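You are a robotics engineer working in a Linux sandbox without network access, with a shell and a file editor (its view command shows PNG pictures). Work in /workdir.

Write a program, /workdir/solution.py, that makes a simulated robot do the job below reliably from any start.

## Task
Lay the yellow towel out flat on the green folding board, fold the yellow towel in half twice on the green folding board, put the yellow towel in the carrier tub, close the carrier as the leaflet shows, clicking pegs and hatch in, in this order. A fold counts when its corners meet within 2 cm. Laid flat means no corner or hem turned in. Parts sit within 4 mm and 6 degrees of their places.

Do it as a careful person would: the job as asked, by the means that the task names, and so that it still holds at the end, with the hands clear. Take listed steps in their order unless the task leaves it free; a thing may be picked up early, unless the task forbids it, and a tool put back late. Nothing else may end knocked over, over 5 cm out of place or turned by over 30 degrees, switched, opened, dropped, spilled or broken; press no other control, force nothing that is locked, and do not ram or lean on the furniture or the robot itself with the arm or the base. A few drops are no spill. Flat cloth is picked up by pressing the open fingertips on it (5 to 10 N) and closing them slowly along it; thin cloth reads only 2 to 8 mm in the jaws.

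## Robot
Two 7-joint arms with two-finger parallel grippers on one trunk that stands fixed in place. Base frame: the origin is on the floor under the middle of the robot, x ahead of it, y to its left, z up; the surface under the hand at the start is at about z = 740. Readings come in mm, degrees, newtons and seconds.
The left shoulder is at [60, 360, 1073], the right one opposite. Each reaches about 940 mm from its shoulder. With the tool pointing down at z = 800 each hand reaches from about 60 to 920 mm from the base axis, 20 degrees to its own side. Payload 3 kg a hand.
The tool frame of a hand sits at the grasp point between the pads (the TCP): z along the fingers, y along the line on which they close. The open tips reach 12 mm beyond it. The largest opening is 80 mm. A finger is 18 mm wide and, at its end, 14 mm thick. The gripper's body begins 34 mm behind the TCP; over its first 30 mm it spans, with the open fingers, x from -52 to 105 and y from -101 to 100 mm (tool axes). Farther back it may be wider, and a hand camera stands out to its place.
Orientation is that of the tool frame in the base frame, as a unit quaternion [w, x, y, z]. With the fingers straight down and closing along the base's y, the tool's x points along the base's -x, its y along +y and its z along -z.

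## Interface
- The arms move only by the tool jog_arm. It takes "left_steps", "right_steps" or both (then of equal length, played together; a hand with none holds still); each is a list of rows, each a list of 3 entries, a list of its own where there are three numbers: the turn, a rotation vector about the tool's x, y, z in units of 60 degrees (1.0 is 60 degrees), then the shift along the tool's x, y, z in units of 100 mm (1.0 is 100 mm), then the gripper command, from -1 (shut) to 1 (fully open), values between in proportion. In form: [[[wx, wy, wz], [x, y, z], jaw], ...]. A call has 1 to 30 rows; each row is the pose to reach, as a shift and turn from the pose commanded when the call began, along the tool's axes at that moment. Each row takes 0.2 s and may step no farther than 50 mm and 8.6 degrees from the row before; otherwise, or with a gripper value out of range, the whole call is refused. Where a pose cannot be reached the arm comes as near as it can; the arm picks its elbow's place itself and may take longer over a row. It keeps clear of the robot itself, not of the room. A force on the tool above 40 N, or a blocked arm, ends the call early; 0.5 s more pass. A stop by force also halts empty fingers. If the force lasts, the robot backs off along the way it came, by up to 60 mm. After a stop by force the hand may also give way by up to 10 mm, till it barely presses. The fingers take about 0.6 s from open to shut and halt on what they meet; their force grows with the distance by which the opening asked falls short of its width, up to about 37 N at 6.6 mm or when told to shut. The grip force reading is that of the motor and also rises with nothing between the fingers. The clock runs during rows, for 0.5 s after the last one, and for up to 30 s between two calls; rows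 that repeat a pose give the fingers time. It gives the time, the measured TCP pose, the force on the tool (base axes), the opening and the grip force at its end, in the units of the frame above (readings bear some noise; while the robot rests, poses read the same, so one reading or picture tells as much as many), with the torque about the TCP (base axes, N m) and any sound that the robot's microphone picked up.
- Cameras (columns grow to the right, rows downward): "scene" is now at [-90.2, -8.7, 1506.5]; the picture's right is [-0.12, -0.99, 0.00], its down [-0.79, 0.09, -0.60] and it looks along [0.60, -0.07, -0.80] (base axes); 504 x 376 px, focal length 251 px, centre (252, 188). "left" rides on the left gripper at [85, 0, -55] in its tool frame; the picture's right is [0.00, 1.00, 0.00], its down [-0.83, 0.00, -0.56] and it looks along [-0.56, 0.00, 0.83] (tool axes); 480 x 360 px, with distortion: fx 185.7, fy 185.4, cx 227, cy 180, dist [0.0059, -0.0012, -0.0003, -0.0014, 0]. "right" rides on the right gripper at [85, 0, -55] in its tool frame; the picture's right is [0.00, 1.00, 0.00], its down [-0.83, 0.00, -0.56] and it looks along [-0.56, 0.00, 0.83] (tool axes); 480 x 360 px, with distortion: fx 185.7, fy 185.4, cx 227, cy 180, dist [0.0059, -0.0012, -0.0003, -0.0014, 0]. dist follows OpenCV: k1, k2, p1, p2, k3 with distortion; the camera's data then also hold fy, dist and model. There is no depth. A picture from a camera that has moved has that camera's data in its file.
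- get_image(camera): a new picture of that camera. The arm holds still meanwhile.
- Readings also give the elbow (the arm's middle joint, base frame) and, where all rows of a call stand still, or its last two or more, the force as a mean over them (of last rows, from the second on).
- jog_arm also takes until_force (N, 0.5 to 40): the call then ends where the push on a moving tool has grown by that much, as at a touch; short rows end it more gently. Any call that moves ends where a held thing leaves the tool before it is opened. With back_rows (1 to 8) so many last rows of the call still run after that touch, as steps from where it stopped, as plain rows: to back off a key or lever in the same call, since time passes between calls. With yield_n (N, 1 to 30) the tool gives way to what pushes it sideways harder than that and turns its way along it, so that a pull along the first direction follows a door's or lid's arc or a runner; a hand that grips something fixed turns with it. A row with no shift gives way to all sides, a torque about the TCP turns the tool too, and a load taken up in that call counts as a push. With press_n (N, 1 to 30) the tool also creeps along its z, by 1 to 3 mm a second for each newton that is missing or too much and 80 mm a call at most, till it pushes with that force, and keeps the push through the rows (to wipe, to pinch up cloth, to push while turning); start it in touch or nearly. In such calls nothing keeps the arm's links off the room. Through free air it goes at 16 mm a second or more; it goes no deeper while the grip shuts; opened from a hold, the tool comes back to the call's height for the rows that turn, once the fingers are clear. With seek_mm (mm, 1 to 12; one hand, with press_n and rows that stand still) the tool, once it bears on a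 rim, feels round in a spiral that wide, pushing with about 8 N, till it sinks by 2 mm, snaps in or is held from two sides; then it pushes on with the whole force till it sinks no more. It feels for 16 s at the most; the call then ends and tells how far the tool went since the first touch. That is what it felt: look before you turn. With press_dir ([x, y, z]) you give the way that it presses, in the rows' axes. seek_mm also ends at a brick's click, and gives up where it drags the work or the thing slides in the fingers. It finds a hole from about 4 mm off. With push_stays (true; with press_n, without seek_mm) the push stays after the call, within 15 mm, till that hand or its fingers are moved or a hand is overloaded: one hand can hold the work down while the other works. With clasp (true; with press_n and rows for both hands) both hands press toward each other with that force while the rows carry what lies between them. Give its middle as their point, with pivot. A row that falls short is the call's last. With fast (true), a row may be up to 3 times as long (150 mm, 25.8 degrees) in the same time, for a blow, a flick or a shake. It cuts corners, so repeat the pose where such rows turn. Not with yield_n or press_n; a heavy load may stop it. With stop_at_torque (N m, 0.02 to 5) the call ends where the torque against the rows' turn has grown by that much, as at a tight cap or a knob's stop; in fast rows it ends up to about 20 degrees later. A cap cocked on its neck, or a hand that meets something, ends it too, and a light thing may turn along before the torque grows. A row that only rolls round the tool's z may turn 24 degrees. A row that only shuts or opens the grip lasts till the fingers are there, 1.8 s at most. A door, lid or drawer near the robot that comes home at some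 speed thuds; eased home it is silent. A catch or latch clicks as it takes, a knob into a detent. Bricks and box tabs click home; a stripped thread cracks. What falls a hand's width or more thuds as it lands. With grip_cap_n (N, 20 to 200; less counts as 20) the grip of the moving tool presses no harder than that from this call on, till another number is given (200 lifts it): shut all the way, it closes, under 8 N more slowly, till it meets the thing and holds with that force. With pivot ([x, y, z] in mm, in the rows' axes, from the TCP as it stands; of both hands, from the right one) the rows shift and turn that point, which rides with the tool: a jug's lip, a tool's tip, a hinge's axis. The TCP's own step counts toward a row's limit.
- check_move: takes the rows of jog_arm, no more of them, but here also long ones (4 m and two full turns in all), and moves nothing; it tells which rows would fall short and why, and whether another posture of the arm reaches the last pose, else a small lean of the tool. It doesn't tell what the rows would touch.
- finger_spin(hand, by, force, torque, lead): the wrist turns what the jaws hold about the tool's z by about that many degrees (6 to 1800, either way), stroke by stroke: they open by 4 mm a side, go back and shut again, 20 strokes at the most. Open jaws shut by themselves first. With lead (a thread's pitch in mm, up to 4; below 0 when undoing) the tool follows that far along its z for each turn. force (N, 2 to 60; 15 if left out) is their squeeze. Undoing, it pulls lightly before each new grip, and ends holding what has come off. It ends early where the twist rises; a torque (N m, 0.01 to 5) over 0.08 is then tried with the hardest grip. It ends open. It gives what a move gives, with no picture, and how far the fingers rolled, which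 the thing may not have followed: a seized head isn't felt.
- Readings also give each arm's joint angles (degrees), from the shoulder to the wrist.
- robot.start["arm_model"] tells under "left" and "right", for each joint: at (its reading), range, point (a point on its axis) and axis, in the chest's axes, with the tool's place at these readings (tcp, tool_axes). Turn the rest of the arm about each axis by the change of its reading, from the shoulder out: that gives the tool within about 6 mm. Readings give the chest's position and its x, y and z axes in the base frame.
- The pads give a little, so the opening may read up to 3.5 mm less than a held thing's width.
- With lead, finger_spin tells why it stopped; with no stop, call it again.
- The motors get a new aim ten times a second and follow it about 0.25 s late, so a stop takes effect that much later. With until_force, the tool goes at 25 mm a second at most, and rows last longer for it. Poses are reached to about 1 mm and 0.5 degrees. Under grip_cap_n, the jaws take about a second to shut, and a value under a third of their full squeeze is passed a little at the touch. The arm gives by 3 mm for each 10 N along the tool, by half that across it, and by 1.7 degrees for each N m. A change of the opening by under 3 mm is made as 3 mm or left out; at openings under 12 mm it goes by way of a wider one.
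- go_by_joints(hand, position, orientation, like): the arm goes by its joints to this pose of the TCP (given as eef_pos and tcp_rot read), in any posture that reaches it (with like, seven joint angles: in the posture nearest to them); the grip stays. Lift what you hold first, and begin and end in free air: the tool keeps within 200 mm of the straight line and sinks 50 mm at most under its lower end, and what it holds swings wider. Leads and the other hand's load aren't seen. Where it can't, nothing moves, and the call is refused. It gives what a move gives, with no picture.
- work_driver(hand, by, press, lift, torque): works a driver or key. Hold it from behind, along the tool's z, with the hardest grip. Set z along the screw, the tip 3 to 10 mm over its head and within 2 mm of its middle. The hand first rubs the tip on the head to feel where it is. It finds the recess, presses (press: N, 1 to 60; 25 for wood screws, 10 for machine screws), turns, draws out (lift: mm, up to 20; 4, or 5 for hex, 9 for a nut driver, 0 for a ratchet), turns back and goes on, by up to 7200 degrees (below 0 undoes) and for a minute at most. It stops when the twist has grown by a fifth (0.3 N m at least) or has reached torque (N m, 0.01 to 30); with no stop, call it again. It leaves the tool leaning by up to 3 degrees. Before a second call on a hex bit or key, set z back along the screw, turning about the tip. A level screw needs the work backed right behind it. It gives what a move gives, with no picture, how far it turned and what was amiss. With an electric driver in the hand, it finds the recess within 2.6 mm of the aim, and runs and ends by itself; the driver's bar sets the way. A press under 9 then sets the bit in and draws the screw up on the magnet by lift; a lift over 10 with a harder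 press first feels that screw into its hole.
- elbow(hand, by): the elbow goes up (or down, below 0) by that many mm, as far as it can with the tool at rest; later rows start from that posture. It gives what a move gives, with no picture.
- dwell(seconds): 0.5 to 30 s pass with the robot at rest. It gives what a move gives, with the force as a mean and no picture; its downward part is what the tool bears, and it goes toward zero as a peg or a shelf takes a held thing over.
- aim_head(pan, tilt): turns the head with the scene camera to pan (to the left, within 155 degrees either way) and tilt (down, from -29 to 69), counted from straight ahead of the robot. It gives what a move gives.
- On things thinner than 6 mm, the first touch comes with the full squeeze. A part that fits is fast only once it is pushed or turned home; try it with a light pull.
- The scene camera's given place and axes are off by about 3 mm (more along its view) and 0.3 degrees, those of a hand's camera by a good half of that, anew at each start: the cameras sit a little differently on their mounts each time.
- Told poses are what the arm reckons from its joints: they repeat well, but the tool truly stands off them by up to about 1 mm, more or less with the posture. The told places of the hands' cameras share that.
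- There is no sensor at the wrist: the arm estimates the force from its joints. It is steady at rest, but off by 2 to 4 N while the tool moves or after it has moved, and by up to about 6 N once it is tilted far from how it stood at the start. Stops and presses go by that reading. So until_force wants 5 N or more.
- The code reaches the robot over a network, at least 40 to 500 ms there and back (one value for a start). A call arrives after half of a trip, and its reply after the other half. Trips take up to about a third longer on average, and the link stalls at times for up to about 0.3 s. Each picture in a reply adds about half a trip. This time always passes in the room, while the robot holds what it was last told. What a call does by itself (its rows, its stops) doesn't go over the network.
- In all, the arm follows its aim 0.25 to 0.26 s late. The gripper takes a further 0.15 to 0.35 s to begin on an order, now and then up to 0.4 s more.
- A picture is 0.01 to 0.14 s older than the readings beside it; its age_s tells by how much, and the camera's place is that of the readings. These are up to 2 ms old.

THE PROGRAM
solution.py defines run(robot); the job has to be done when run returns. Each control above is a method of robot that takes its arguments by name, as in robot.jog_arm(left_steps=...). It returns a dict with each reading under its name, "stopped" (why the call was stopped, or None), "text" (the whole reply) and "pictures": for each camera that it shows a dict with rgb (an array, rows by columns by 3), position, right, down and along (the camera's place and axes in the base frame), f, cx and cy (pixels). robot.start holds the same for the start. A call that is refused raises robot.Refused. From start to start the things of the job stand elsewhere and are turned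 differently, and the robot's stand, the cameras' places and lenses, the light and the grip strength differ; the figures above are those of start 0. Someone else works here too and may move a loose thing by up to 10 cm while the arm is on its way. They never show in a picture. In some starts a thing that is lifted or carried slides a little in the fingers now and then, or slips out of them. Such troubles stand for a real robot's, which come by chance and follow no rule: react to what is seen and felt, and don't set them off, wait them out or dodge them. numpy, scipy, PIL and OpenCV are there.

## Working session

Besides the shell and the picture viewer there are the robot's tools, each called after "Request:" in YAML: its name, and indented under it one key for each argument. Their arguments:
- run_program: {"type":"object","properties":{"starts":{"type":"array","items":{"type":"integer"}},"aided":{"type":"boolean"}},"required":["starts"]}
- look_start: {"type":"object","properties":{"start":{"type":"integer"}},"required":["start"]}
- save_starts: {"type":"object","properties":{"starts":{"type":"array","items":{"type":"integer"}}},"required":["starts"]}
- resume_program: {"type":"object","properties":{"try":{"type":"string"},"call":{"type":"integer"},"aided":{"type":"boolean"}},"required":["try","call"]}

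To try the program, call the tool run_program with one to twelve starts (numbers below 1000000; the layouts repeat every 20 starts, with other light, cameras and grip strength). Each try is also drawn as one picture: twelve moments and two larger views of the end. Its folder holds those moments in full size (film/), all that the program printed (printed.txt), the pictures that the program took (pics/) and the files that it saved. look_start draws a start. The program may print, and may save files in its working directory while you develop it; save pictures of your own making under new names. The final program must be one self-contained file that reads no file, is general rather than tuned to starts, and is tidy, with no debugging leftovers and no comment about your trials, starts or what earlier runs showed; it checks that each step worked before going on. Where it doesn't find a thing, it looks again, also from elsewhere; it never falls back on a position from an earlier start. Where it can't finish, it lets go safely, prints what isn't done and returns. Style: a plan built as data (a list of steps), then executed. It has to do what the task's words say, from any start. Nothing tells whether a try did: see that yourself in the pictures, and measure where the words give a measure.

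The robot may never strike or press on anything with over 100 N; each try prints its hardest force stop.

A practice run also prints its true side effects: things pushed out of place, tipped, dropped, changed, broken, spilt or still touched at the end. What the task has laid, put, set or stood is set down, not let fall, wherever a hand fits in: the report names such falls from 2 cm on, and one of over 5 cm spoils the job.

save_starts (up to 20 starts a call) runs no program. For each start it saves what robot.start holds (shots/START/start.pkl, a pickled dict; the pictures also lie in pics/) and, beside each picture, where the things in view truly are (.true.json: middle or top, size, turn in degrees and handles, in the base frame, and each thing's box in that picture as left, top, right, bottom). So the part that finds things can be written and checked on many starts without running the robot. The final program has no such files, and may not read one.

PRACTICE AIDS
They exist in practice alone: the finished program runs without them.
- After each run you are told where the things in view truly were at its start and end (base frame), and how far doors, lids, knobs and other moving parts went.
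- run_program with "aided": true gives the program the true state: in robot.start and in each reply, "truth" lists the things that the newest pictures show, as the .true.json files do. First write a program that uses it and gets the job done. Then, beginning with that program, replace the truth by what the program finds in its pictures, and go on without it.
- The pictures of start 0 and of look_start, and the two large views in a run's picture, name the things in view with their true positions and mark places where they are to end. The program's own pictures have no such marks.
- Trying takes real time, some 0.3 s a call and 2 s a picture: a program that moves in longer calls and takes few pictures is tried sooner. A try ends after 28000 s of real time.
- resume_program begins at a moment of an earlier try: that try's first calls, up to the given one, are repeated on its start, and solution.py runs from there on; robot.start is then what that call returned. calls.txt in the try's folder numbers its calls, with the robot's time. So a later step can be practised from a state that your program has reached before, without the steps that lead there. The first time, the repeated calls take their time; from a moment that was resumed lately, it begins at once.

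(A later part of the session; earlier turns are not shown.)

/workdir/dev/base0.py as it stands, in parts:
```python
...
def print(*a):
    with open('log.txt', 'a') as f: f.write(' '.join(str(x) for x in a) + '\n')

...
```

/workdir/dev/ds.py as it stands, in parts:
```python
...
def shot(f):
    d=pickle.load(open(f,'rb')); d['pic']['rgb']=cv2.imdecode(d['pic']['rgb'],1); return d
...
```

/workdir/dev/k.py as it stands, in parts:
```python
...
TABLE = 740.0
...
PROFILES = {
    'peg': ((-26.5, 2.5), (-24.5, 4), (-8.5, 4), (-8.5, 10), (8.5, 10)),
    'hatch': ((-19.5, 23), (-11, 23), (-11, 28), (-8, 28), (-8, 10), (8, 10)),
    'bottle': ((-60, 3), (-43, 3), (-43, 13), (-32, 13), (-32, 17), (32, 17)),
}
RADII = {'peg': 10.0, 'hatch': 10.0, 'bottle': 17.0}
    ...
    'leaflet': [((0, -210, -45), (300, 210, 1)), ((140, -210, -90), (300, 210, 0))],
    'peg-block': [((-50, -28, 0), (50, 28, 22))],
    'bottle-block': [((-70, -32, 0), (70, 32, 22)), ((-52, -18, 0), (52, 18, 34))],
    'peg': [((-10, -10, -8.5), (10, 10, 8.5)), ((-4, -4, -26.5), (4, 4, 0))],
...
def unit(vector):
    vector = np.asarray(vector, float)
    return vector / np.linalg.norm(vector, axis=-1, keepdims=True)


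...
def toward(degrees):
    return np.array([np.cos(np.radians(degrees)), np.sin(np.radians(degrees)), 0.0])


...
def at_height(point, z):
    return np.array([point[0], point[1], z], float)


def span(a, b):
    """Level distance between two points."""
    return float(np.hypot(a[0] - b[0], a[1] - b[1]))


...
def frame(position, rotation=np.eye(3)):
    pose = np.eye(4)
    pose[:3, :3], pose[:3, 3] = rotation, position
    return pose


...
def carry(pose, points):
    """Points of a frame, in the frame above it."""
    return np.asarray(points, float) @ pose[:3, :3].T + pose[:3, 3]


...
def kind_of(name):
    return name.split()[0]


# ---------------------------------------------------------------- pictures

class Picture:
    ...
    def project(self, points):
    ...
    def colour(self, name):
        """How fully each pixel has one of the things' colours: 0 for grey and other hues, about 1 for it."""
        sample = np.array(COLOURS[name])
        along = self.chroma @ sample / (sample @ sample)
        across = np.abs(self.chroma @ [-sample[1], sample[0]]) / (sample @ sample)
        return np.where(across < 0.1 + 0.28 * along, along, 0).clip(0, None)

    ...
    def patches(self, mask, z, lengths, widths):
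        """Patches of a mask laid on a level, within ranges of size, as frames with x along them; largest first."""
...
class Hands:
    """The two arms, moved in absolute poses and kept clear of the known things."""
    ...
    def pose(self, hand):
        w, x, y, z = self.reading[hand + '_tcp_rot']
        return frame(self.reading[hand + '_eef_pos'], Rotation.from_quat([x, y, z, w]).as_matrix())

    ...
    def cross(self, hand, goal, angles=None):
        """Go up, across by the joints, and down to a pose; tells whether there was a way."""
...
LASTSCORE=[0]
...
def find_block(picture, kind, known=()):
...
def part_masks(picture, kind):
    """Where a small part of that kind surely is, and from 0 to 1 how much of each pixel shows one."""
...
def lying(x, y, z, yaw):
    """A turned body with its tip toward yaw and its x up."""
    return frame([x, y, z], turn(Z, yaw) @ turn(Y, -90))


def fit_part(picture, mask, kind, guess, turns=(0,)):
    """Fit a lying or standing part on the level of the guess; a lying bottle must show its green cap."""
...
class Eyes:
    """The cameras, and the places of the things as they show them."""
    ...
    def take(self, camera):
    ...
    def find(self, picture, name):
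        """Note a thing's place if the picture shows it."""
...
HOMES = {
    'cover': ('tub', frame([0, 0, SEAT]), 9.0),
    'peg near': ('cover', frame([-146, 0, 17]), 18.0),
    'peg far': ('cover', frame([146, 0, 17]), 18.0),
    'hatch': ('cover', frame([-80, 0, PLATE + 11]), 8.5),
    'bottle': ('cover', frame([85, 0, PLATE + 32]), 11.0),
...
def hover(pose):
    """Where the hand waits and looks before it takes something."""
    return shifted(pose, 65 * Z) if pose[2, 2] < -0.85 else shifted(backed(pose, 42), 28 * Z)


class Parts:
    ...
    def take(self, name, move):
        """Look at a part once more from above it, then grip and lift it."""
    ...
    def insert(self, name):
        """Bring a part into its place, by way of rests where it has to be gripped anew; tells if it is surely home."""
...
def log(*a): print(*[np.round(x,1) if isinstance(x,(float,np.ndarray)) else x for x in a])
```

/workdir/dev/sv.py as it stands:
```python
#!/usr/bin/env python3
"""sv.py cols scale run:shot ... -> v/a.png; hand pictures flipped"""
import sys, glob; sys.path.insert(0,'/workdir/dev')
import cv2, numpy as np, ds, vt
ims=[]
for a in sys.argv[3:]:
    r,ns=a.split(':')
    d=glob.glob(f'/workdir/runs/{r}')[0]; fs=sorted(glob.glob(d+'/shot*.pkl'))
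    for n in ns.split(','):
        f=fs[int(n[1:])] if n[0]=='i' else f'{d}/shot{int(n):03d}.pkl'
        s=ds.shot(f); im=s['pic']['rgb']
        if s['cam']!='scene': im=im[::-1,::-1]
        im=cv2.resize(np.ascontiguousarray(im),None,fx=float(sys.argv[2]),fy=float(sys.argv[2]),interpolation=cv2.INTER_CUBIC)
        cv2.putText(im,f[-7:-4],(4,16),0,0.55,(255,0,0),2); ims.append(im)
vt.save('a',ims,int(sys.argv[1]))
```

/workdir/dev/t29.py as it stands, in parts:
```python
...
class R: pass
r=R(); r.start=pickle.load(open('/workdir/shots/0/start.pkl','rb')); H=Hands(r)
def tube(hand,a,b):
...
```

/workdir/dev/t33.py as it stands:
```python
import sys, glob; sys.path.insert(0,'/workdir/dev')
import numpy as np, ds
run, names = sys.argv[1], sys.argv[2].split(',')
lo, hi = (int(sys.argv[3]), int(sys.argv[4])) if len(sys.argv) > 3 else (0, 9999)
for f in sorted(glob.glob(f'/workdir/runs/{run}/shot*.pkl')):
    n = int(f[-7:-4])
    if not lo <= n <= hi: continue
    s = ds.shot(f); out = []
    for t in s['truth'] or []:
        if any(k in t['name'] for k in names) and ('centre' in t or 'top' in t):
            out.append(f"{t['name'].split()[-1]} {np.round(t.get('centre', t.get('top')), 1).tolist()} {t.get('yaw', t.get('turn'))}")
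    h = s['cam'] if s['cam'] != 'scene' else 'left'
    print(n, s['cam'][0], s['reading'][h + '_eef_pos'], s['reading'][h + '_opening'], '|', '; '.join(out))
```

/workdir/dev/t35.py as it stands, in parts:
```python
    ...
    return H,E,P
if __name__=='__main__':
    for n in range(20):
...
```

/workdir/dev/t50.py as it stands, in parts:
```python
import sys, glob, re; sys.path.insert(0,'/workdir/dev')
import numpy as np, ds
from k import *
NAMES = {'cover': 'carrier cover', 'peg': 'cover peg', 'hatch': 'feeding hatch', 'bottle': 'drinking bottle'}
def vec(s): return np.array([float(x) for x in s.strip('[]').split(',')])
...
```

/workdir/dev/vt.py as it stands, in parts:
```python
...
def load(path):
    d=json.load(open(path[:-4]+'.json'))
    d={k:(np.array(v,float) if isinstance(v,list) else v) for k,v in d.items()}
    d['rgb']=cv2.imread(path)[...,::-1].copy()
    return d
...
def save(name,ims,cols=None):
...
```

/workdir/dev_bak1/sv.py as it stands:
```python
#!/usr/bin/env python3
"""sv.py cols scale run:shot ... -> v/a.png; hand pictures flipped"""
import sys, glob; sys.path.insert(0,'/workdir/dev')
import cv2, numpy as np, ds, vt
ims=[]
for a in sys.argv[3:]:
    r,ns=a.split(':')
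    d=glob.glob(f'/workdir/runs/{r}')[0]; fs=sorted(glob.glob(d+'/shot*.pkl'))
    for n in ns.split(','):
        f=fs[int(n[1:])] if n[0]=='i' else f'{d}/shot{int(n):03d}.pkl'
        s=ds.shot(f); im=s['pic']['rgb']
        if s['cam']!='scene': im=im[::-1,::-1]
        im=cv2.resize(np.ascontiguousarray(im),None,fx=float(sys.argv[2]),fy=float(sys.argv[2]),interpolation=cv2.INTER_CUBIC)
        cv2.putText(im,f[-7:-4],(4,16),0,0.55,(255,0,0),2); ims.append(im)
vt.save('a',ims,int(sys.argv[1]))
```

```bash
cd /workdir; cat > dev/sec.sh <<'EOF'
#!/bin/bash
# sec.sh RUN from to : log lines between calls
awk -v a=$2 -v b=$3 '/^#/{n=substr($1,2)+0} n>=a && n<=b' /workdir/runs/$1/log.txt | grep -v ' picture ' | sed -e "s/, 'press_dir.*//" -e 's/; the commanded pose.*//' -e 's/the force on the tool changed by as much as was asked/until/' | cut -c1-${4:-170}
EOF
chmod +x dev/sec.sh; dev/sec.sh 037_start47 284 302; python3 dev/t33.py 037_start47 hatch 280 345; echo; dev/sec.sh 037_start52 352 361;  python3 dev/t33.py 037_start52 bottle 340 400
```

```text
#284 t597 jog l [693.4,428.1,913.1] F [-1,2,-1] op 39.9 g 0 J [-2,37,-5,86,0,77,-6]  
#285 t601 go_ l [160.8,960.,1079.9] F [0,1,1] op 39.9 g 0 J [-74,10,-7,104,1,66,-1]  
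#286 t604 go_ r [660.,-705.4,1005.] F [1,1,-1] op 79.9 g 0 J [-24,29,-8,88,4,63,8]  
#287 t606 go_ r [761.3,-92.5,904.2] F [0,0,0] op 79.9 g 0 J [26,47,-7,72,6,61,18]  
#288 t608 jog r [765.1,-91.,854.2] F [0,-1,-1] op 79.9 g 0 J [25,52,-6,71,6,57,18]  
PLAN hatch direct 0.4 best 0.4 right home take z [5,1,-9] 0.0 put z [3,4,-9] 0.3 w 20.0 40.0
#290 t611 jog r [764.6,-91.5,921.1] F [0,0,-1] op 79.9 g 0 J [25,47,-7,71,5,63,18]  
#291 t617 go_ r [524.,394.3,1003.] F [1,-3,-2] op 79.9 g 0 J [57,56,3,55,-1,35,-182]  
PLAN hatch direct 0.3 best 0.3 left home take z [5,-2,-9] 0.0 put z [2,-5,-9] 0.3 w 20.0 40.0
#293 t622 go_ r [818.5,-502.4,1051.2] F [0,0,-1] op 79.9 g 0 J [-9,33,-1,80,0,51,-92]  
#294 t625 go_ r [159.5,-960.4,1080.] F [0,0,-1] op 79.9 g 0 J [-74,10,-7,104,1,66,-1]  
#295 t627 jog l [160.2,960.1,1079.7] F [-2,0,0] op 79.9 g 0 J [-74,10,-7,104,1,66,-2]  
#296 t630 go_ l [745.,667.1,1010.3] F [-2,1,0] op 79.9 g 0 J [-19,32,-6,87,0,47,-85]  
#297 t633 go_ l [773.,-98.9,918.9] F [0,0,-2] op 79.9 g 0 J [36,53,-5,70,-2,27,-168]  
#298 t635 jog l [772.8,-100.9,834.] F [0,2,1] op 79.9 g 0 J [36,63,-5,66,-4,22,-166]  
CORR hatch [-13.,2.,0.] 0.0 86.5
#300 t637 jog l [759.1,-97.5,834.5] F [0,1,0] op 39.9 g 0 J [37,60,-5,72,-5,19,-164]  
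#301 t639 jog l [759.7,-98.,794.2] F [0,1,2] op 39.9 g 0 J [37,65,-5,68,-5,18,-163]  {'until_force': 12}
#302 t641 jog l [760.2,-98.9,785.3] F [0,1,2] op 39.9 g 0 J [36,66,-5,67,-6,17,-163]  {'until_force': 10}
    | stopped in row 6 (left hand): until
TROUBLE Trouble("the left hand was stopped in row 6 (left hand): until
289 r [765.1, -91.0, 854.2] 79.9 | hatch [764.0, -99.0, 776.0] 103.0
292 r [524.0, 394.3, 1003.0] 79.9 | hatch [764.0, -99.0, 776.0] 103.0
299 l [772.8, -100.9, 834.0] 79.9 | hatch [764.0, -99.0, 776.0] 103.0
308 l [749.6, -92.2, 854.6] 79.9 | hatch [764.0, -99.0, 776.0] 103.0
311 l [585.7, 429.2, 1003.7] 79.9 | hatch [764.0, -99.0, 776.0] 103.0
314 l [758.1, -96.7, 833.5] 79.9 | hatch [764.0, -99.0, 776.0] 103.0
319 l [747.1, -90.1, 853.8] 79.9 | hatch [764.0, -99.0, 776.0] 103.0
322 l [583.2, 428.1, 1002.7] 79.9 | hatch [764.0, -99.0, 776.0] 103.0
325 l [757.3, -97.6, 833.6] 79.9 | hatch [764.0, -99.0, 776.0] 103.0
334 l [748.4, -89.8, 855.3] 79.9 | hatch [765.0, -99.0, 776.0] 103.0
337 l [583.4, 428.3, 1002.3] 79.9 | hatch [765.0, -99.0, 776.0] 103.0
340 l [758.7, -97.6, 834.1] 79.9 | hatch [765.0, -99.0, 776.0] 103.0

#352 t785 go_ r [710.9,-688.6,1008.5] F [0,2,0] op 79.5 g 0 J [-17,36,-17,78,23,66,50]  
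#353 t788 go_ r [161.4,-959.9,1079.7] F [1,2,0] op 79.5 g 0 J [-75,10,-6,104,1,66,-1]  
#354 t789 jog l [159.9,959.8,1079.8] F [-1,0,0] op 79.8 g 0 J [-75,10,-6,104,1,66,-1]  
#355 t791 go_ l [670.5,693.5,1005.9] F [-1,1,-2] op 79.8 g 0 J [-28,29,-1,87,-1,64,-43]  
#356 t794 go_ l [761.,72.7,906.7] F [0,0,-1] op 79.8 g 0 J [19,49,5,69,-5,62,-84]  
#357 t796 jog l [759.9,71.1,822.9] F [-1,1,0] op 79.8 g 0 J [19,56,5,69,-6,55,-84]  
CORR bottle [-1.2,-3.5,0.] 0.2 84.3
#359 t798 jog l [758.9,67.9,821.5] F [-1,2,-1] op 53.8 g 0 J [19,56,5,69,-6,55,-84]  
#360 t800 jog l [759.,67.8,783.3] F [-1,1,0] op 53.8 g 0 J [19,60,6,68,-6,52,-84]  {'until_force': 12}
#361 t802 jog l [758.8,67.7,768.1] F [-2,1,1] op 54.0 g 0 J [19,62,5,66,-6,52,-84]  {'until_force': 10}
    | stopped in row 6 (left hand): until
TROUBLE Trouble("the left hand was stopped in row 6 (left hand): until
350 r [759.3, 56.6, 851.5] 79.5 | bottle [766.0, 85.0, 757.0] -18.0; block [807.0, -136.0, 757.0] -90.0
358 l [759.9, 71.1, 822.9] 79.8 | bottle [766.0, 85.0, 757.0] -18.0; block [807.0, -136.0, 757.0] -90.0
367 l [765.0, 78.6, 851.2] 79.8 | bottle [766.0, 85.0, 757.0] -18.0; block [807.0, -136.0, 757.0] -90.0
371 l [761.4, 71.7, 822.4] 79.8 | bottle [766.0, 85.0, 757.0] -18.0; block [807.0, -136.0, 757.0] -90.0
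380 l [766.1, 78.7, 852.3] 79.8 | bottle [766.0, 85.0, 757.0] -18.0; block [807.0, -136.0, 757.0] -90.0
384 l [761.1, 71.1, 822.7] 79.8 | bottle [766.0, 85.0, 757.0] -18.0; block [807.0, -136.0, 757.0] -90.0
393 l [765.4, 79.4, 851.0] 79.8 | bottle [766.0, 85.0, 757.0] -18.0; block [807.0, -136.0, 757.0] -90.0
397 l [761.5, 71.7, 822.7] 79.8 | bottle [766.0, 85.0, 757.0] -18.0; block [807.0, -136.0, 757.0] -90.0
```

```bash
cd /workdir; python3 dev/sv.py 3 1.1 037_start47:289,299,325 037_start52:350,358,371
```

```text
(no output)
```

View /workdir/v/a.png

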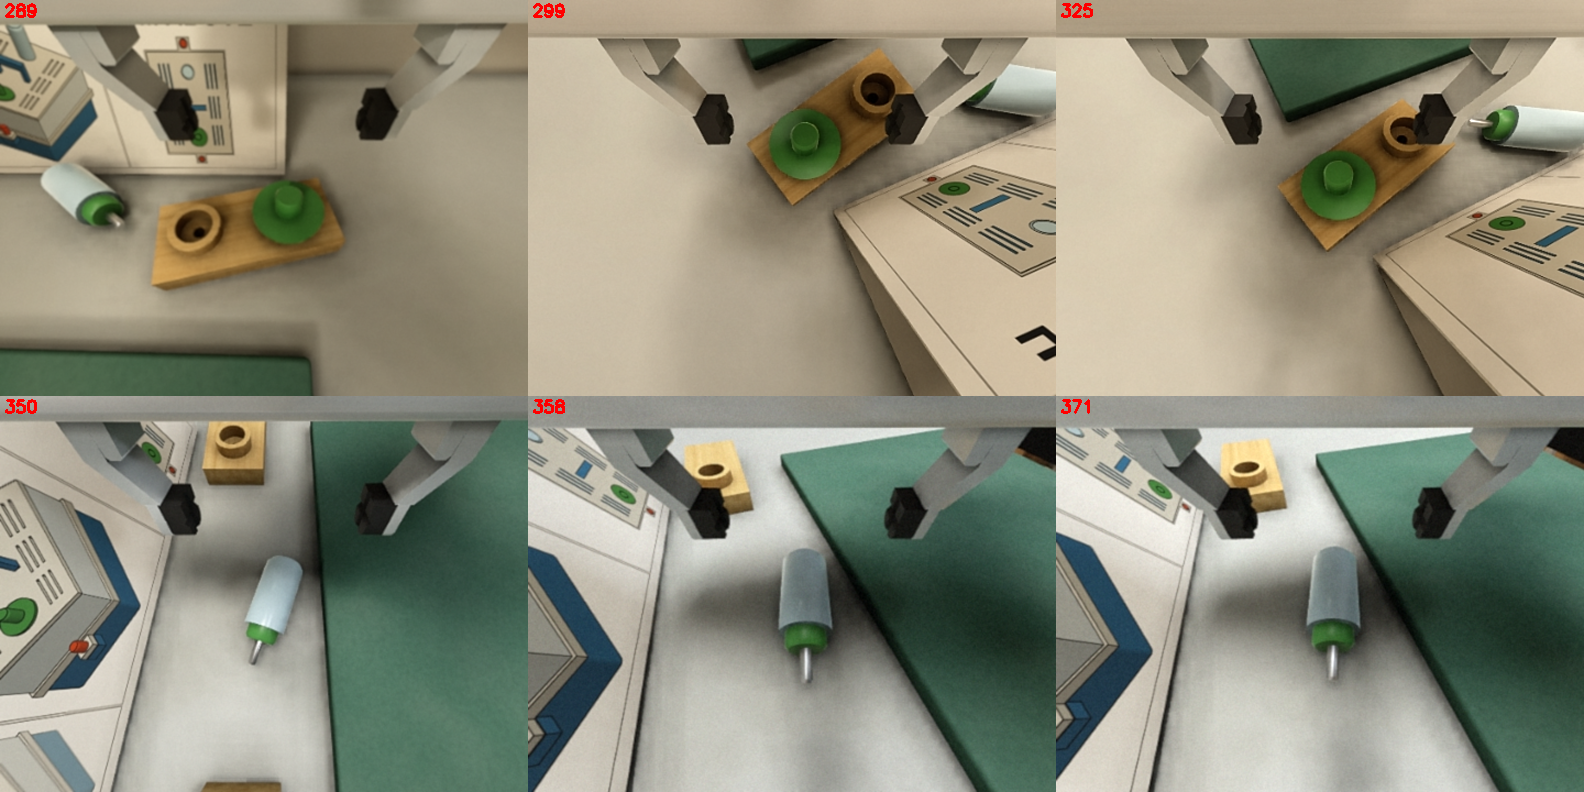

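```bash
cd /workdir/dev; cat t35.py; cat > t51.py <<'EOF'
import sys, glob, re; sys.path.insert(0,'/workdir/dev')
import numpy as np, ds, pickle
import k
from k import *
class FakeRobot:
    def __init__(s): s.start=pickle.load(open('/workdir/shots/0/start.pkl','rb'))
    def get_image(s,camera): return {'pictures':{camera:s.cur['pic']}}
def replay(run):
    R=FakeRobot(); H=Hands(R); E=Eyes(R,H)
    for f in sorted(glob.glob(f'/workdir/runs/{run}/shot*.pkl')):
        s=ds.shot(f); R.cur=s; H.reading=s['reading']
        yield int(f[-7:-4]), s, E.take(s['cam']), E
if __name__=='__main__':
    for run in sorted(glob.glob('/workdir/runs/'+sys.argv[1]+'*')):
        run=run.split('/')[-1]; out=[]; T={}
        for i,(n,s,pic,E) in enumerate(replay(run)):
            for t in s['truth'] or []:
                if 'centre' in t and 'block' in t['name']: T[t['name']]=t
            got=''
            for name in ['leaflet', 'peg-block', 'bottle-block', *list(HOMES)[1:],'board','tub','cover']:
                got+=name[0].upper() if E.find(pic,name) else '-'
            out.append(got)
            if i==2: break
        print(run,out,{k:np.round(v[:3,3]).astype(int).tolist() for k,v in E.things.items() if 'block' in k or k=='hatch'},[(k,t['centre']) for k,t in T.items()])
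EOF
python3 t51.py 037
```

```text
"""offline worlds with a leaflet for all layouts"""
import glob, pickle, json; from k import *; import k, ds; from t10 import world as w0; from t7 import tpose
def world(n):
    H,E,P=w0(n)
    if 'leaflet' not in H.things:
        for r in sorted(glob.glob('/workdir/runs/0[13]*_start*')):
            if int(r.split('start')[1])%20==n:
                for f in sorted(glob.glob(r+'/shot*.pkl'))[:1]:
                    s=ds.shot(f)
                    if s['cam']=='scene':
                        pose=find_leaflet(Picture(s['pic']))
                        if pose is not None: H.things['leaflet']=pose; return H,E,P
    return H,E,P
if __name__=='__main__':
    for n in range(20):
        H,E,P=world(n); t=H.things['tub'][:2,3]; print(n,t,*[(k_[:3]+k_[4:7],(v[:2,3]-t).round().astype(int).tolist()) for k_,v in H.things.items() if k_!='tub'])
037_start40 ['LPB--HBBTC', 'LPBPP-B-T-', 'LPBPPHB-TC'] {'peg-block': [633, 214, 740], 'bottle-block': [649, -253, 740], 'hatch': [654, -284, 782]} [('peg block', [635.0, 213.0, 751.0]), ('bottle block', [650.0, -253.0, 757.0])]
037_start42 ['LPB--HBBTC', 'LPBPPHBBT-', 'LPBPPHBB-C'] {'peg-block': [782, 315, 740], 'bottle-block': [788, -118, 740], 'hatch': [788, -150, 782]} [('peg block', [785.0, 313.0, 751.0]), ('bottle block', [790.0, -117.0, 757.0])]
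037_start45 ['LP---HBBTC', 'LP---HBBT-', 'LPB--HBB-C'] {'peg-block': [785, 314, 740], 'hatch': [807, -153, 760], 'bottle-block': [791, -126, 740]} [('peg block', [785.0, 313.0, 751.0]), ('bottle block', [789.0, -123.0, 757.0])]
037_start47 ['LP-PPHB-TC', 'LP-P-H-BT-', 'LP-P-HBB-C'] {'peg-block': [733, 314, 740], 'hatch': [779, -92, 760]} [('peg block', [735.0, 313.0, 751.0]), ('bottle block', [757.0, -67.0, 757.0])]
037_start48 ['LPB--HBBTC', 'LPBPPHBBT-', 'LPBP-HBB-C'] {'peg-block': [632, 313, 740], 'bottle-block': [633, -126, 740], 'hatch': [632, -159, 782]} [('peg block', [635.0, 313.0, 751.0]), ('bottle block', [635.0, -125.0, 757.0])]
037_start49 ['LPBPPHBBTC', 'LPBPP-BBT-', 'LPBPPHBBTC'] {'peg-block': [633, 165, 740], 'bottle-block': [634, -260, 740], 'hatch': [634, -292, 782]} [('peg block', [635.0, 163.0, 751.0]), ('bottle block', [637.0, -261.0, 757.0])]
037_start52 ['LPB--H-BTC', 'LPBPPH-BT-', 'LPBP-HBBTC'] {'peg-block': [786, 264, 740], 'bottle-block': [808, -138, 740], 'hatch': [804, -170, 782]} [('peg block', [785.0, 263.0, 751.0]), ('bottle block', [807.0, -136.0, 757.0])]
037_start53 ['LPBPPHBBTC', 'LPBPP--BT-', 'LPBPPHBBTC'] {'peg-block': [634, 213, 740], 'bottle-block': [643, -210, 740], 'hatch': [644, -243, 782]} [('peg block', [635.0, 213.0, 751.0]), ('bottle block', [644.0, -208.0, 757.0])]
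037_start55 ['LPB--HBBTC', 'LPBPP-BBT-', 'LPBPPHBBTC'] {'peg-block': [634, 113, 740], 'bottle-block': [635, -318, 740], 'hatch': [634, -351, 782]} [('peg block', [635.0, 113.0, 751.0]), ('bottle block', [635.0, -317.0, 757.0])]
037_start56 ['LPBPPHBBTC', 'LPBPP-BBT-', 'LPBPPHBBTC'] {'peg-block': [685, 115, 740], 'bottle-block': [685, -316, 740], 'hatch': [684, -349, 782]} [('peg block', [685.0, 113.0, 751.0]), ('bottle block', [685.0, -317.0, 757.0])]
037_start57 ['LPBP-HBBTC', 'LPBPP-BBT-', 'LPBPPHBBTC'] {'peg-block': [636, 211, 740], 'bottle-block': [635, -219, 740], 'hatch': [634, -252, 782]} [('peg block', [635.0, 213.0, 751.0]), ('bottle block', [635.0, -217.0, 757.0])]
037_start58 ['LP-P-HBBTC', 'LPBPPHBBT-', 'LPBPPHBB-C'] {'peg-block': [682, 263, 740], 'hatch': [732, -206, 760], 'bottle-block': [736, -180, 740]} [('peg block', [685.0, 263.0, 751.0]), ('bottle block', [739.0, -180.0, 757.0])]
```

```bash
cd /workdir/dev; cat vt.py | head -20; cat > t52.py <<'EOF'
from t51 import *
import vt
ims=[]
for run in sys.argv[1:]:
    for i,(n,s,pic,E) in enumerate(replay(run)):
        if i==3: break
        E.find(pic,'leaflet')
        T=[t for t in s['truth'] if t['name']=='bottle block' and 'centre' in t]
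        if not T: continue
        u,v=pic.project(T[0]['centre']).astype(int)
        wood = pic.colour('wood'); wood = np.where(wood < 1.9, wood, 0).clip(0, 0.8); wood = np.maximum(wood, pic.colour('lime').clip(0, 0.8))
        solid = cv2.morphologyEx((wood > 0.5).astype(np.uint8), cv2.MORPH_OPEN, np.ones((3, 3))) > 0
        ps=pic.patches(solid,TABLE+11,(60,400),(20,400))
        c=lambda a: cv2.resize(cv2.getRectSubPix(a,(100,80),(float(u),float(v))),None,fx=3,fy=3,interpolation=cv2.INTER_NEAREST)
        ims+= [c(s['pic']['rgb']), c(np.dstack([(wood*300).astype(np.uint8)]*2+[solid.astype(np.uint8)*255]))]
        print(run,n,find_block(pic,'bottle-block') is not None,LASTSCORE)
vt.save('a',ims,6)
EOF
python3 t52.py 037_start47 037_start45 037_start58
```

```text
import json, cv2, numpy as np
def load(path):
    d=json.load(open(path[:-4]+'.json'))
    d={k:(np.array(v,float) if isinstance(v,list) else v) for k,v in d.items()}
    d['rgb']=cv2.imread(path)[...,::-1].copy()
    return d
def KD(p):
    return np.array([[p['f'],0,p['cx']],[0,p.get('fy',p['f']),p['cy']],[0,0,1.]]), np.array(p.get('dist',np.zeros(5)),float)
def proj(p,X):
    X=np.asarray(X,float); d=X-p['position']
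    z=d@p['along']; x=d@p['right']/z; y=d@p['down']/z
    K,(k1,k2,p1,p2,k3)=KD(p); r2=x*x+y*y; g=1+r2*(k1+r2*(k2+r2*k3))
    xd=x*g+2*p1*x*y+p2*(r2+2*x*x); yd=y*g+p1*(r2+2*y*y)+2*p2*x*y
    return np.stack([K[0,0]*xd+K[0,2],K[1,1]*yd+K[1,2]],-1)
def ray(p,uv):
    K,D=KD(p); n=cv2.undistortPoints(np.asarray(uv,float).reshape(-1,1,2),K,D).reshape(-1,2)
    return (n[:,:1]*p['right']+n[:,1:]*p['down']+p['along']).reshape(np.shape(uv)[:-1]+(3,))
def onz(p,uv,z):
    r=ray(p,uv); return p['position']+r*((z-p['position'][2])/r[...,2:])
def plane(p,o,a,b,ra,rb,res):
037_start47 8 False [0.4146341463414634]
037_start45 9 True [0.8775510204081632]
037_start58 9 True [0.967741935483871]
```

View /workdir/v/a.png

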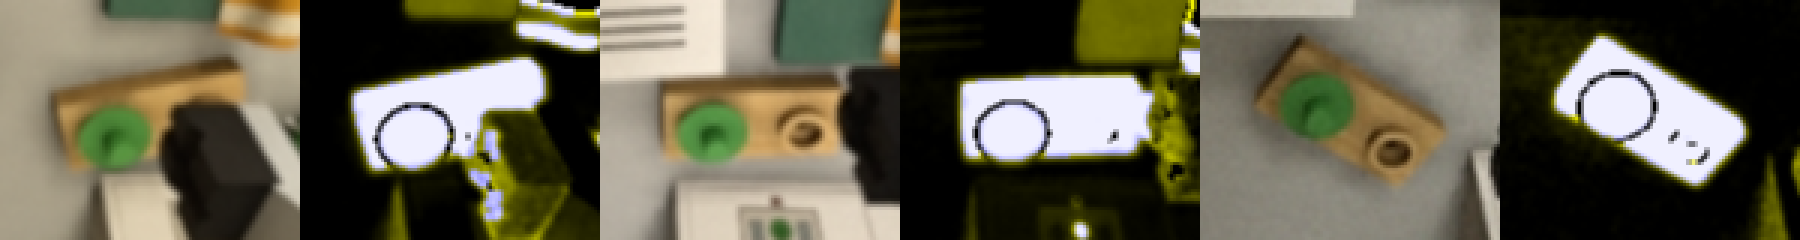

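```bash
cd /workdir/dev; cat > t53.py <<'EOF'
from t51 import *
NAMES = {'cover': 'carrier cover', 'peg': 'cover peg', 'hatch': 'feeding hatch', 'bottle': 'drinking bottle'}
import pickle
data=[]
for d in sorted(glob.glob('/workdir/runs/03[0-9]*')):
    if not glob.glob(d+'/log.txt'): continue
    L=open(d+'/log.txt').read().split('\n'); want={}; name=None
    for i,l in enumerate(L):
        if l.startswith('CORR'):
            name=l.split(' [')[0][5:]
            j=max(k for k in range(i) if ' picture ' in L[k]); want[int(L[j].split()[0][1:])]=('hover',name,None)
        if l.startswith('LACK') and name:
            j=max(k for k in range(i) if ' picture ' in L[k]); n=int(L[j].split()[0][1:])
            jj=max(k for k in range(i) if ' jog ' in L[k])
            if n not in want: want[n]=('sink',name,(L[jj].split()[4],l.split()[1]))
    if not want: continue
    for n,s,pic,E in replay(d.split('/')[-1]):
        if n in want and s['truth']: data.append((d.split('/')[-1],n,*want[n],s['truth'],pic))
pickle.dump(data,open('/tmp/hover.pkl','wb')); print(len(data), collections.Counter((x[2],kind_of(x[3])) for x in data))
EOF
time python3 t53.py; ls /workdir/runs | cut -c1-3 | uniq -c | tail -14 | tr '\n' ' '
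```

```text
275 Counter({('hover', 'peg'): 83, ('hover', 'cover'): 62, ('sink', 'cover'): 36, ('sink', 'peg'): 27, ('hover', 'bottle'): 24, ('hover', 'hatch'): 20, ('sink', 'hatch'): 12, ('sink', 'bottle'): 11})
      1 026       1 027       1 028       1 029       1 030       1 031       1 032       6 033      12 034       1 035       9 036      12 037      12 038      12 039 
real	0m21.959s
user	0m18.179s
sys	0m3.964s
```

```bash
cd /workdir/dev; cat > t54.py <<'EOF'
import sys,pickle; from k import *
NAMES = {'cover': 'carrier cover', 'peg': 'cover peg', 'hatch': 'feeding hatch', 'bottle': 'drinking bottle'}
data=pickle.load(open('/tmp/hover.pkl','rb'))
kind=sys.argv[1]; E=[]
for run,n,what,name,extra,truth,pic in data:
    if what!='hover' or kind_of(name)!=kind: continue
    tcp=pic.hand[:3,3]
    T=[t for t in truth if t['name']==NAMES[kind] and 'centre' in t]
    if not T: continue
    t=min(T,key=lambda t:span(t['centre'],tcp)); c=np.array(t['centre'])
    mid=(PROFILES[kind][0][0]+PROFILES[kind][-1][0])/2
    core,mask=part_masks(pic,kind)
    if t.get('tilt',0)<30:
        z=c[2]-mid; z=min((759.5,781.5,770.5,804,775.5,885),key=lambda a:abs(a-z)); pose,ov=fit_part(pic,mask,kind,frame([c[0],c[1],z]))
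    else:
        z=min((740,756,866),key=lambda a:abs(a+RADII[kind]-c[2]))+RADII[kind]
        pose,ov=max((fit_part(pic,mask,kind,lying(*(c-mid*-1*toward(y))[:2],z,y),(-20,0,20)) for y in range(0,360,45)),key=lambda f:f[1])
    e=carry(pose,[0,0,mid])-c
    out=unit(at_height(c-pic.position,0)); s=unit(c-pic.position)
    E.append([e@out,e@np.cross(Z,out)])
    print(run[-11:],n,'tilt',t.get('tilt'),'z',c[2],'err away/across/up',np.round([*E[-1],e[2]],1),'ov',round(ov,2),'slant',round(np.degrees(np.arccos(-s[2]))),'axis.out',round(float(-pose[:3,2]@out),1))
E=np.array(E); print(np.median(E,0),np.std(E,0))
EOF
python3 t54.py hatch; python3 t54.py bottle
```

```text
034_start41 251 tilt 0 z 776.0 err away/across/up [-1.4  0.3 -0.2] ov 0.93 slant 33 axis.out 0.0
034_start43 265 tilt 0 z 776.0 err away/across/up [-2.6  0.7 -0.2] ov 0.89 slant 42 axis.out 0.0
034_start50 266 tilt 0 z 776.0 err away/across/up [-1.7 -0.8 -0.2] ov 0.93 slant 34 axis.out 0.0
034_start51 264 tilt 0 z 776.0 err away/across/up [-1.2 -1.2 -0.2] ov 0.91 slant 33 axis.out 0.0
034_start64 266 tilt 0 z 776.0 err away/across/up [-1.3  0.5 -0.2] ov 0.93 slant 33 axis.out 0.0
037_start47 299 tilt 0 z 776.0 err away/across/up [-1.   0.9 -0.2] ov 0.89 slant 19 axis.out 0.0
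037_start47 314 tilt 0 z 776.0 err away/across/up [-0.6  1.  -0.2] ov 0.91 slant 24 axis.out 0.0
037_start47 325 tilt 0 z 776.0 err away/across/up [-1.1  1.  -0.2] ov 0.91 slant 24 axis.out 0.0
037_start47 340 tilt 0 z 776.0 err away/across/up [-0.8  0.5 -0.2] ov 0.91 slant 24 axis.out 0.0
037_start49 366 tilt 0 z 776.0 err away/across/up [-1.7  1.4 -0.2] ov 0.92 slant 33 axis.out 0.0
037_start52 293 tilt 0 z 776.0 err away/across/up [-0.5 -0.8 -0.2] ov 0.8 slant 15 axis.out 0.0
037_start52 323 tilt 0 z 776.0 err away/across/up [-0.3 -0.8 -0.2] ov 0.81 slant 15 axis.out 0.0
037_start55 309 tilt 0 z 776.0 err away/across/up [-1.3 -0.2 -0.2] ov 0.92 slant 33 axis.out 0.0
037_start55 320 tilt 0 z 776.0 err away/across/up [-0.8 -0.1 -0.2] ov 0.93 slant 33 axis.out 0.0
037_start56 320 tilt 0 z 776.0 err away/across/up [-0.1  0.1 -0.2] ov 0.92 slant 33 axis.out 0.0
037_start56 331 tilt 0 z 776.0 err away/across/up [-0.1  0.2 -0.2] ov 0.92 slant 33 axis.out 0.0
037_start57 336 tilt 0 z 776.0 err away/across/up [-2.  -2.  -0.2] ov 0.93 slant 33 axis.out 0.0
037_start58 299 tilt 0 z 776.0 err away/across/up [-3.2  0.3 -0.2] ov 0.92 slant 43 axis.out 0.0
037_start58 310 tilt 0 z 776.0 err away/across/up [-3.5 -0.2 -0.2] ov 0.92 slant 43 axis.out 0.0
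037_start58 321 tilt 0 z 776.0 err away/across/up [-3.8 -0.1 -0.2] ov 0.92 slant 43 axis.out 0.0
[-1.24275367  0.16072746] [1.06118546 0.81921076]
034_start41 282 tilt 90 z 757.0 err away/across/up [-1.  -1.4  0. ] ov 0.84 slant 26 axis.out 1.0
034_start41 306 tilt 90 z 773.0 err away/across/up [0.3 1.7 0. ] ov 0.8 slant 5 axis.out 1.0
034_start43 294 tilt 0 z 790.0 err away/across/up [0.9 0.1 0. ] ov 0.87 slant 41 axis.out 0.0
034_start50 296 tilt 90 z 757.0 err away/across/up [-5.4  0.9  0. ] ov 0.83 slant 47 axis.out -0.9
034_start50 305 tilt 90 z 757.0 err away/across/up [4.1 1.3 0. ] ov 0.92 slant 27 axis.out -0.9
034_start50 329 tilt 90 z 773.0 err away/across/up [ 0.1 -1.9  0. ] ov 0.87 slant 6 axis.out 1.0
034_start51 294 tilt 90 z 757.0 err away/across/up [ 4.  -0.2  0. ] ov 0.92 slant 24 axis.out -1.0
034_start51 318 tilt 90 z 773.0 err away/across/up [0.1 0.7 0. ] ov 0.81 slant 5 axis.out 1.0
034_start64 296 tilt 90 z 757.0 err away/across/up [ 1.4 -1.5  0. ] ov 0.86 slant 22 axis.out 1.0
034_start64 320 tilt 90 z 773.0 err away/across/up [-2.   0.6  0. ] ov 0.83 slant 6 axis.out 1.0
037_start49 401 tilt 90 z 757.0 err away/across/up [1.3 1.1 0. ] ov 0.9 slant 15 axis.out -1.0
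037_start52 358 tilt 90 z 757.0 err away/across/up [ 4.1 -1.1  0. ] ov 0.84 slant 29 axis.out -1.0
037_start52 371 tilt 90 z 757.0 err away/across/up [ 4.  -1.4  0. ] ov 0.85 slant 30 axis.out -1.0
037_start52 384 tilt 90 z 757.0 err away/across/up [ 3.8 -1.3  0. ] ov 0.85 slant 30 axis.out -1.0
037_start52 397 tilt 90 z 757.0 err away/across/up [ 3.7 -1.2  0. ] ov 0.85 slant 30 axis.out -1.0
037_start55 350 tilt 90 z 757.0 err away/across/up [4.9 1.5 0. ] ov 0.93 slant 25 axis.out -1.0
037_start55 376 tilt 90 z 773.0 err away/across/up [-0.3 -0.4  0. ] ov 0.83 slant 7 axis.out 1.0
037_start56 362 tilt 90 z 757.0 err away/across/up [-2.5  3.4  0. ] ov 0.95 slant 39 axis.out 0.1
037_start56 386 tilt 90 z 773.0 err away/across/up [0.  0.8 0. ] ov 0.83 slant 5 axis.out 1.0
037_start56 431 tilt 0 z 882.0 err away/across/up [  6.4   0.4 -11. ] ov 0.94 slant 30 axis.out 0.0
037_start57 368 tilt 90 z 757.0 err away/across/up [-33.2   0.1   0. ] ov 0.73 slant 59 axis.out -1.0
037_start57 390 tilt 90 z 757.0 err away/across/up [-1.2 -1.   0. ] ov 0.9 slant 49 axis.out 0.1
037_start57 414 tilt 90 z 773.0 err away/across/up [ 0.5 -0.1  0. ] ov 0.86 slant 7 axis.out 1.0
037_start58 356 tilt 90 z 757.0 err away/across/up [1.9 0.  0. ] ov 0.95 slant 9 axis.out -1.0
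[0.66294301 0.0435176 ] [7.39359296 1.24808272]
```

```bash
cd /workdir; for s in 45:283:290 47:233:240 49:296:314 52:216:223 57:274:281 58:233:246; do IFS=: read a b c <<< "$s"; echo "== $a"; dev/sec.sh 037_start$a $b $c 150 | grep -v -e LACK -e PUSH -e 'stopped in row' ; done | sed -e 's/ op [0-9.]* g [0-9]*//' -e 's/ t[0-9]* / /'
```

```text
== 45
#283 go_by_joints REFUSED it found no way there; nothing moved
#284 go_ l [628.6,526.4,954.6] F [2,-2,-1] J [-1,12,-20,128,-105,10,-63]  
#285 go_ l [447.6,426.6,910.] F [1,-1,0] J [18,4,-37,140,-154,-20,-41]  
#286 jog l [447.7,426.8,858.7] F [-1,0,2] J [-10,9,-15,147,-121,-12,-80]  
#288 jog l [448.3,426.9,820.8] F [-1,1,2] J [-45,16,22,145,-131,-3,-74]  {'until_force': 7}
#289 jog l [448.3,426.8,820.5] F [-1,1,10] J [-46,16,22,145,-131,-3,-73]  {'press_n': 10
#290 jog l [448.1,427.3,819.6] F [-2,2,16] J [-47,17,23,145,-132,-2,-73]  {'press_n': 14
    | heard: snap
== 47
#233 go_by_joints REFUSED it found no way there; nothing moved
#234 go_ l [514.2,477.2,968.4] F [-1,1,2] J [-51,-4,24,144,-112,-8,-76] like [-62, -4, 35, 144, -114, -9, -73] 
#235 go_ l [394.3,428.5,926.6] F [0,1,0] J [-71,-10,43,152,-136,-23,-66]  
#236 jog l [394.6,428.9,859.] F [-1,2,1] J [-78,5,50,154,-131,-8,-76]  
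#238 jog l [394.9,427.7,824.9] F [1,-1,1] J [-78,15,49,154,-135,1,-77]  {'until_force': 7}
#239 jog l [395.5,427.8,819.] F [3,0,6] J [-77,16,48,154,-135,2,-77]  {'press_n': 10
    | heard: snap
#240 jog l [395.4,427.8,819.] F [-1,0,2] J [-77,16,48,154,-135,2,-77]  
== 49
#296 go_ l [520.8,215.2,1040.7] F [1,0,-1] J [40,-17,-16,150,93,6,41]  
#297 go_ l [471.,241.9,996.3] F [0,1,-1] J [50,-18,-22,154,107,-7,52]  
#298 go_ l [296.8,278.9,926.8] F [-1,2,1] J [61,-18,-26,160,149,-30,61]  
#299 jog l [296.7,278.2,857.6] F [1,2,1] J [57,-5,-20,163,142,-14,73]  
#301 jog l [296.5,278.7,821.] F [1,1,4] J [-55,-10,102,170,116,1,112]  {'until_force': 7}
#302 jog l [296.6,278.6,820.6] F [0,2,10] J [-55,-11,103,170,115,2,113]  {'press_n': 10
#303 jog l [296.8,278.5,819.5] F [-1,2,15] J [-56,-12,104,170,116,3,114]  {'press_n': 14
#304 jog l [296.9,278.5,819.3] F [-1,2,20] J [-56,-12,104,170,116,3,114]  {'press_n': 18
#305 jog l [296.7,278.6,820.7] F [0,2,0] J [-55,-11,103,170,116,2,113]  
#306 jog l [296.9,279.,879.3] F [0,2,-1] J [18,-8,11,160,164,-18,43]  
#307 jog l [296.3,278.1,862.] F [1,3,0] J [17,-4,13,160,161,-14,48]  
#308 jog l [297.7,279.,834.2] F [1,3,9] J [-2,-3,48,171,110,-6,115]  {'until_force': 7}
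#309 jog l [297.4,279.1,833.5] F [0,2,12] J [-7,-3,54,172,108,-7,118]  {'press_n': 14
#310 jog l [296.7,279.8,832.] F [-8,4,33] J [-29,-3,76,171,109,-6,118]  {'press_n': 22
    | heard: snap
#311 jog l [297.7,278.6,833.8] F [-2,1,2] J [-23,-2,69,170,113,-7,112]  
    | left hand out of reach, approached as far as the arm can: row 1 (row 1: the arm can't take that pose from this posture; short by 9.0 mm and 0.0 
    | heard: pop
#312 jog l [296.5,279.5,862.3] F [-1,1,0] J [6,-5,23,160,165,-14,43]  
#313 jog l [296.8,278.1,832.2] F [-2,1,8] J [-12,-2,57,170,112,-7,113]  {'until_force': 7}
    | heard: snap
#314 jog l [296.9,278.,832.] F [-2,1,21] J [-15,-2,61,171,109,-7,117]  {'press_n': 14
== 52
#216 go_by_joints REFUSED it found no way there; nothing moved
#217 go_ l [613.2,458.3,968.4] F [1,-1,-1] J [20,6,-34,134,-107,11,-53]  
#218 go_ l [446.8,375.5,909.3] F [0,0,-1] J [54,5,-63,141,-157,-19,-29]  
#219 jog l [447.2,376.3,859.1] F [0,0,0] J [15,8,-31,148,-123,-11,-70]  
#221 jog l [447.7,375.9,837.3] F [-1,0,1] J [-19,11,4,146,-130,-6,-64]  {'until_force': 7}
#222 jog l [444.7,377.4,819.3] F [0,1,2] J [-28,14,14,145,-138,-2,-57]  {'press_n': 12
    | the left tool went since the first touch: [-2.8, 1.5, -17.7]
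    | heard: snap
#223 jog l [444.6,377.5,819.3] F [-1,1,1] J [-28,14,14,145,-137,-2,-57]  
== 57
#274 go_ l [521.8,281.3,1032.4] F [-1,0,0] J [35,-19,-18,152,92,4,35]  
#275 go_ l [470.2,309.7,991.2] F [0,0,2] J [41,-20,-22,156,110,-7,42]  
#276 go_ l [298.9,327.2,925.8] F [-2,-1,0] J [53,-22,-30,162,147,-30,52]  
#277 jog l [299.8,327.9,857.9] F [-2,-2,0] J [50,-7,-26,165,143,-13,60]  
#279 jog l [299.3,327.8,838.1] F [1,-1,0] J [25,-4,5,169,126,-7,83]  {'until_force': 7}
#280 jog l [296.5,328.,818.7] F [1,-1,-1] J [-59,-11,94,171,126,5,91]  {'press_n': 12
    | the left tool went since the first touch: [-3.0, 0.4, -19.5]
    | heard: snap
#281 jog l [296.5,328.1,818.7] F [1,-1,0] J [-59,-11,94,171,126,5,91]  
== 58
#233 go_by_joints REFUSED it found no way there; nothing moved
#234 go_ l [478.6,396.7,964.1] F [1,2,1] J [-56,-13,38,150,-119,-12,-57]  
#235 go_ l [349.3,375.5,926.3] F [1,3,0] J [-64,-17,49,154,-147,-29,-42]  
#236 jog l [350.3,375.5,857.7] F [0,1,2] J [-108,-5,94,155,-148,-15,-42]  
#238 jog l [349.8,375.5,826.9] F [1,4,2] J [-162,-4,140,163,-112,-7,-88]  {'until_force': 7}
    | left hand out of reach, approached as far as the arm can: row 18 (row 18: joint 1 at its end (1 is at the shoulder); short by 4.0 mm and 0.0 deg
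#239 jog l [349.7,376.4,824.6] F [0,4,4] J [-165,-5,143,163,-113,-7,-87]  {'press_n': 10
    | left hand out of reach, approached as far as the arm can: row 2 (row 2: joint 1 at its end (1 is at the shoulder); short by 0.0 mm and 0.0 degre
#240 jog l [349.7,376.4,824.9] F [1,3,2] J [-165,-5,143,163,-113,-7,-86]  {'press_n': 14
    | left hand out of reach, approached as far as the arm can: row 1 (row 1: joint 1 at its end (1 is at the shoulder); short by 0.0 mm and 0.0 degre
#241 jog l [349.7,376.4,824.9] F [1,3,2] J [-165,-5,143,163,-113,-7,-86]  {'press_n': 18
    | left hand out of reach, approached as far as the arm can: row 1 (row 1: joint 1 at its end (1 is at the shoulder); short by 0.0 mm and 0.0 degre
#242 jog l [349.7,376.4,824.9] F [1,2,1] J [-165,-5,143,163,-113,-7,-86]  
#243 jog l [349.5,376.2,888.7] F [1,3,-1] J [-82,-14,65,156,-139,-24,-52]  
#244 jog l [350.,376.1,862.7] F [-2,2,0] J [-96,-8,80,157,-140,-16,-52]  
#245 jog l [350.4,375.7,833.5] F [0,3,0] J [-137,-5,116,163,-115,-9,-84]  {'until_force': 7}
    | heard: snap
#246 jog l [349.6,376.7,832.8] F [0,5,6] J [-141,-4,119,163,-113,-9,-87]  {'press_n': 14
```

```bash
cd /workdir; dev/sec.sh 037_start48 245 268 260 | grep -v -e LACK -e PUSH | sed -e 's/ g [0-9]*//' -e 's/ t[0-9]* / /'
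```

```text
#245 go_ l [496.7,568.5,991.6] F [1,-2,2] op 18.9 J [-56,-10,22,148,-97,4,-80]  
#246 go_by_joints REFUSED it found no way there; nothing moved
#247 go_ l [423.9,480.1,954.6] F [1,-2,3] op 18.9 J [-57,-15,25,154,-123,-13,-69]  
#248 go_ l [296.5,426.3,926.5] F [-1,1,2] op 18.9 J [-60,-20,28,161,-148,-30,-60]  
#249 jog l [297.3,426.4,857.6] F [0,-1,2] op 18.9 J [-54,-6,20,165,-140,-14,-73]  
#251 jog l [297.9,427.1,831.5] F [-1,0,2] op 18.9 J [-18,-1,-24,170,-113,-8,-108]  {'until_force': 7}
    | stopped in row 16 (left hand): the arm was blocked (arm near the robot's body)
#252 jog l [298.2,427.9,825.4] F [-2,-1,2] op 18.9 J [-18,0,-25,172,-103,-8,-120]  {'press_n': 10
#253 jog l [298.3,427.7,825.3] F [-1,-1,1] op 18.9 J [-21,0,-21,171,-107,-8,-115]  {'press_n': 14
    | left hand out of reach, approached as far as the arm can: row 1 (row 1: joint 4 at its end (1 is at the shoulder); short by 0.0 mm and 0.0 degrees)
#254 jog l [298.4,427.7,825.4] F [-1,-1,1] op 18.9 J [-21,0,-21,171,-107,-8,-115]  {'press_n': 18
    | left hand out of reach, approached as far as the arm can: row 1 (row 1: joint 4 at its end (1 is at the shoulder); short by 0.0 mm and 0.0 degrees)
#255 jog l [298.4,427.7,825.4] F [-1,-1,1] op 39.8 J [-21,0,-21,171,-107,-8,-115]  
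#256 jog l [296.9,427.7,889.8] F [-1,-1,0] op 39.8 J [-49,-10,20,160,-155,-22,-52]  
#257 jog l [297.4,426.,862.7] F [-1,-1,0] op 0.0 J [-44,-6,12,163,-147,-15,-64]  
#258 jog l [300.,426.3,834.6] F [1,0,1] op 0.0 J [-8,-3,-32,170,-117,-6,-104]  {'until_force': 7}
    | heard: snap
    | stopped in row 11 (left hand): until
#259 jog l [348.1,453.6,848.7] F [0,0,-1] op 0.0 J [18,-1,-58,165,-105,-8,-99]  {'press_n': 14
    | stopped in row 1 (left hand): the arm was blocked (hand on something outside)
#260 jog l [351.3,453.,849.1] F [2,1,-1] op 0.0 J [18,-1,-58,165,-104,-7,-99]  {'press_n': 22
    | left hand out of reach, approached as far as the arm can: row 1 (row 1: the arm can't take that pose from this posture; short by 0.0 mm and 0.0 degrees)
#261 jog l [351.4,453.1,849.5] F [1,1,0] op 0.0 J [18,-2,-58,165,-105,-7,-99]  {'press_n': 30
    | left hand out of reach, approached as far as the arm can: row 1 (row 1: the arm can't take that pose from this posture; short by 0.0 mm and 0.0 degrees)
#262 jog l [351.4,453.5,849.6] F [1,0,0] op 0.0 J [19,-2,-59,165,-105,-7,-99]  
    | left hand out of reach, approached as far as the arm can: row 1 (row 1: the arm would meet the robot's body; short by 8.0 mm and 2.0 degrees)
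    | stopped in row 2 (left hand): the arm was blocked (arm near the robot's body)
TROUBLE Trouble('the peg near does not click in') 
#263 jog l [351.4,453.4,849.6] F [1,0,0] op 40.0 J [19,-2,-59,165,-105,-7,-99]  
#264 jog l [355.2,456.9,852.] F [-2,1,-2] op 40.0 J [17,-2,-57,166,-102,-7,-102]  
    | left hand out of reach, approached as far as the arm can: row 1 (row 1: the arm would meet the robot's body; short by 9.0 mm and 0.0 degrees)
#265 jog l [358.4,459.7,855.2] F [-1,-1,1] op 40.0 J [18,-4,-58,166,-102,-5,-105]  
    | stopped in row 2 (left hand): the force on the tool passed its limit at 40 N (the readings are from after the stop)
== click the near peg in 265
TROUBLE Trouble('the left hand finds no way to [297. 426. 883.]') 
#266 jog l [358.2,460.3,884.7] F [0,-2,2] op 40.0 J [-22,-3,-4,152,-164,-15,-29]  
== click the near peg in 266
#267 go_ l [296.8,426.9,900.8] F [0,0,2] op 40.0 J [-59,-15,27,162,-146,-24,-62]  
#268 jog l [296.3,425.2,882.8] F [-1,0,1] op 40.0 J [-58,-11,27,163,-146,-20,-64]  
```

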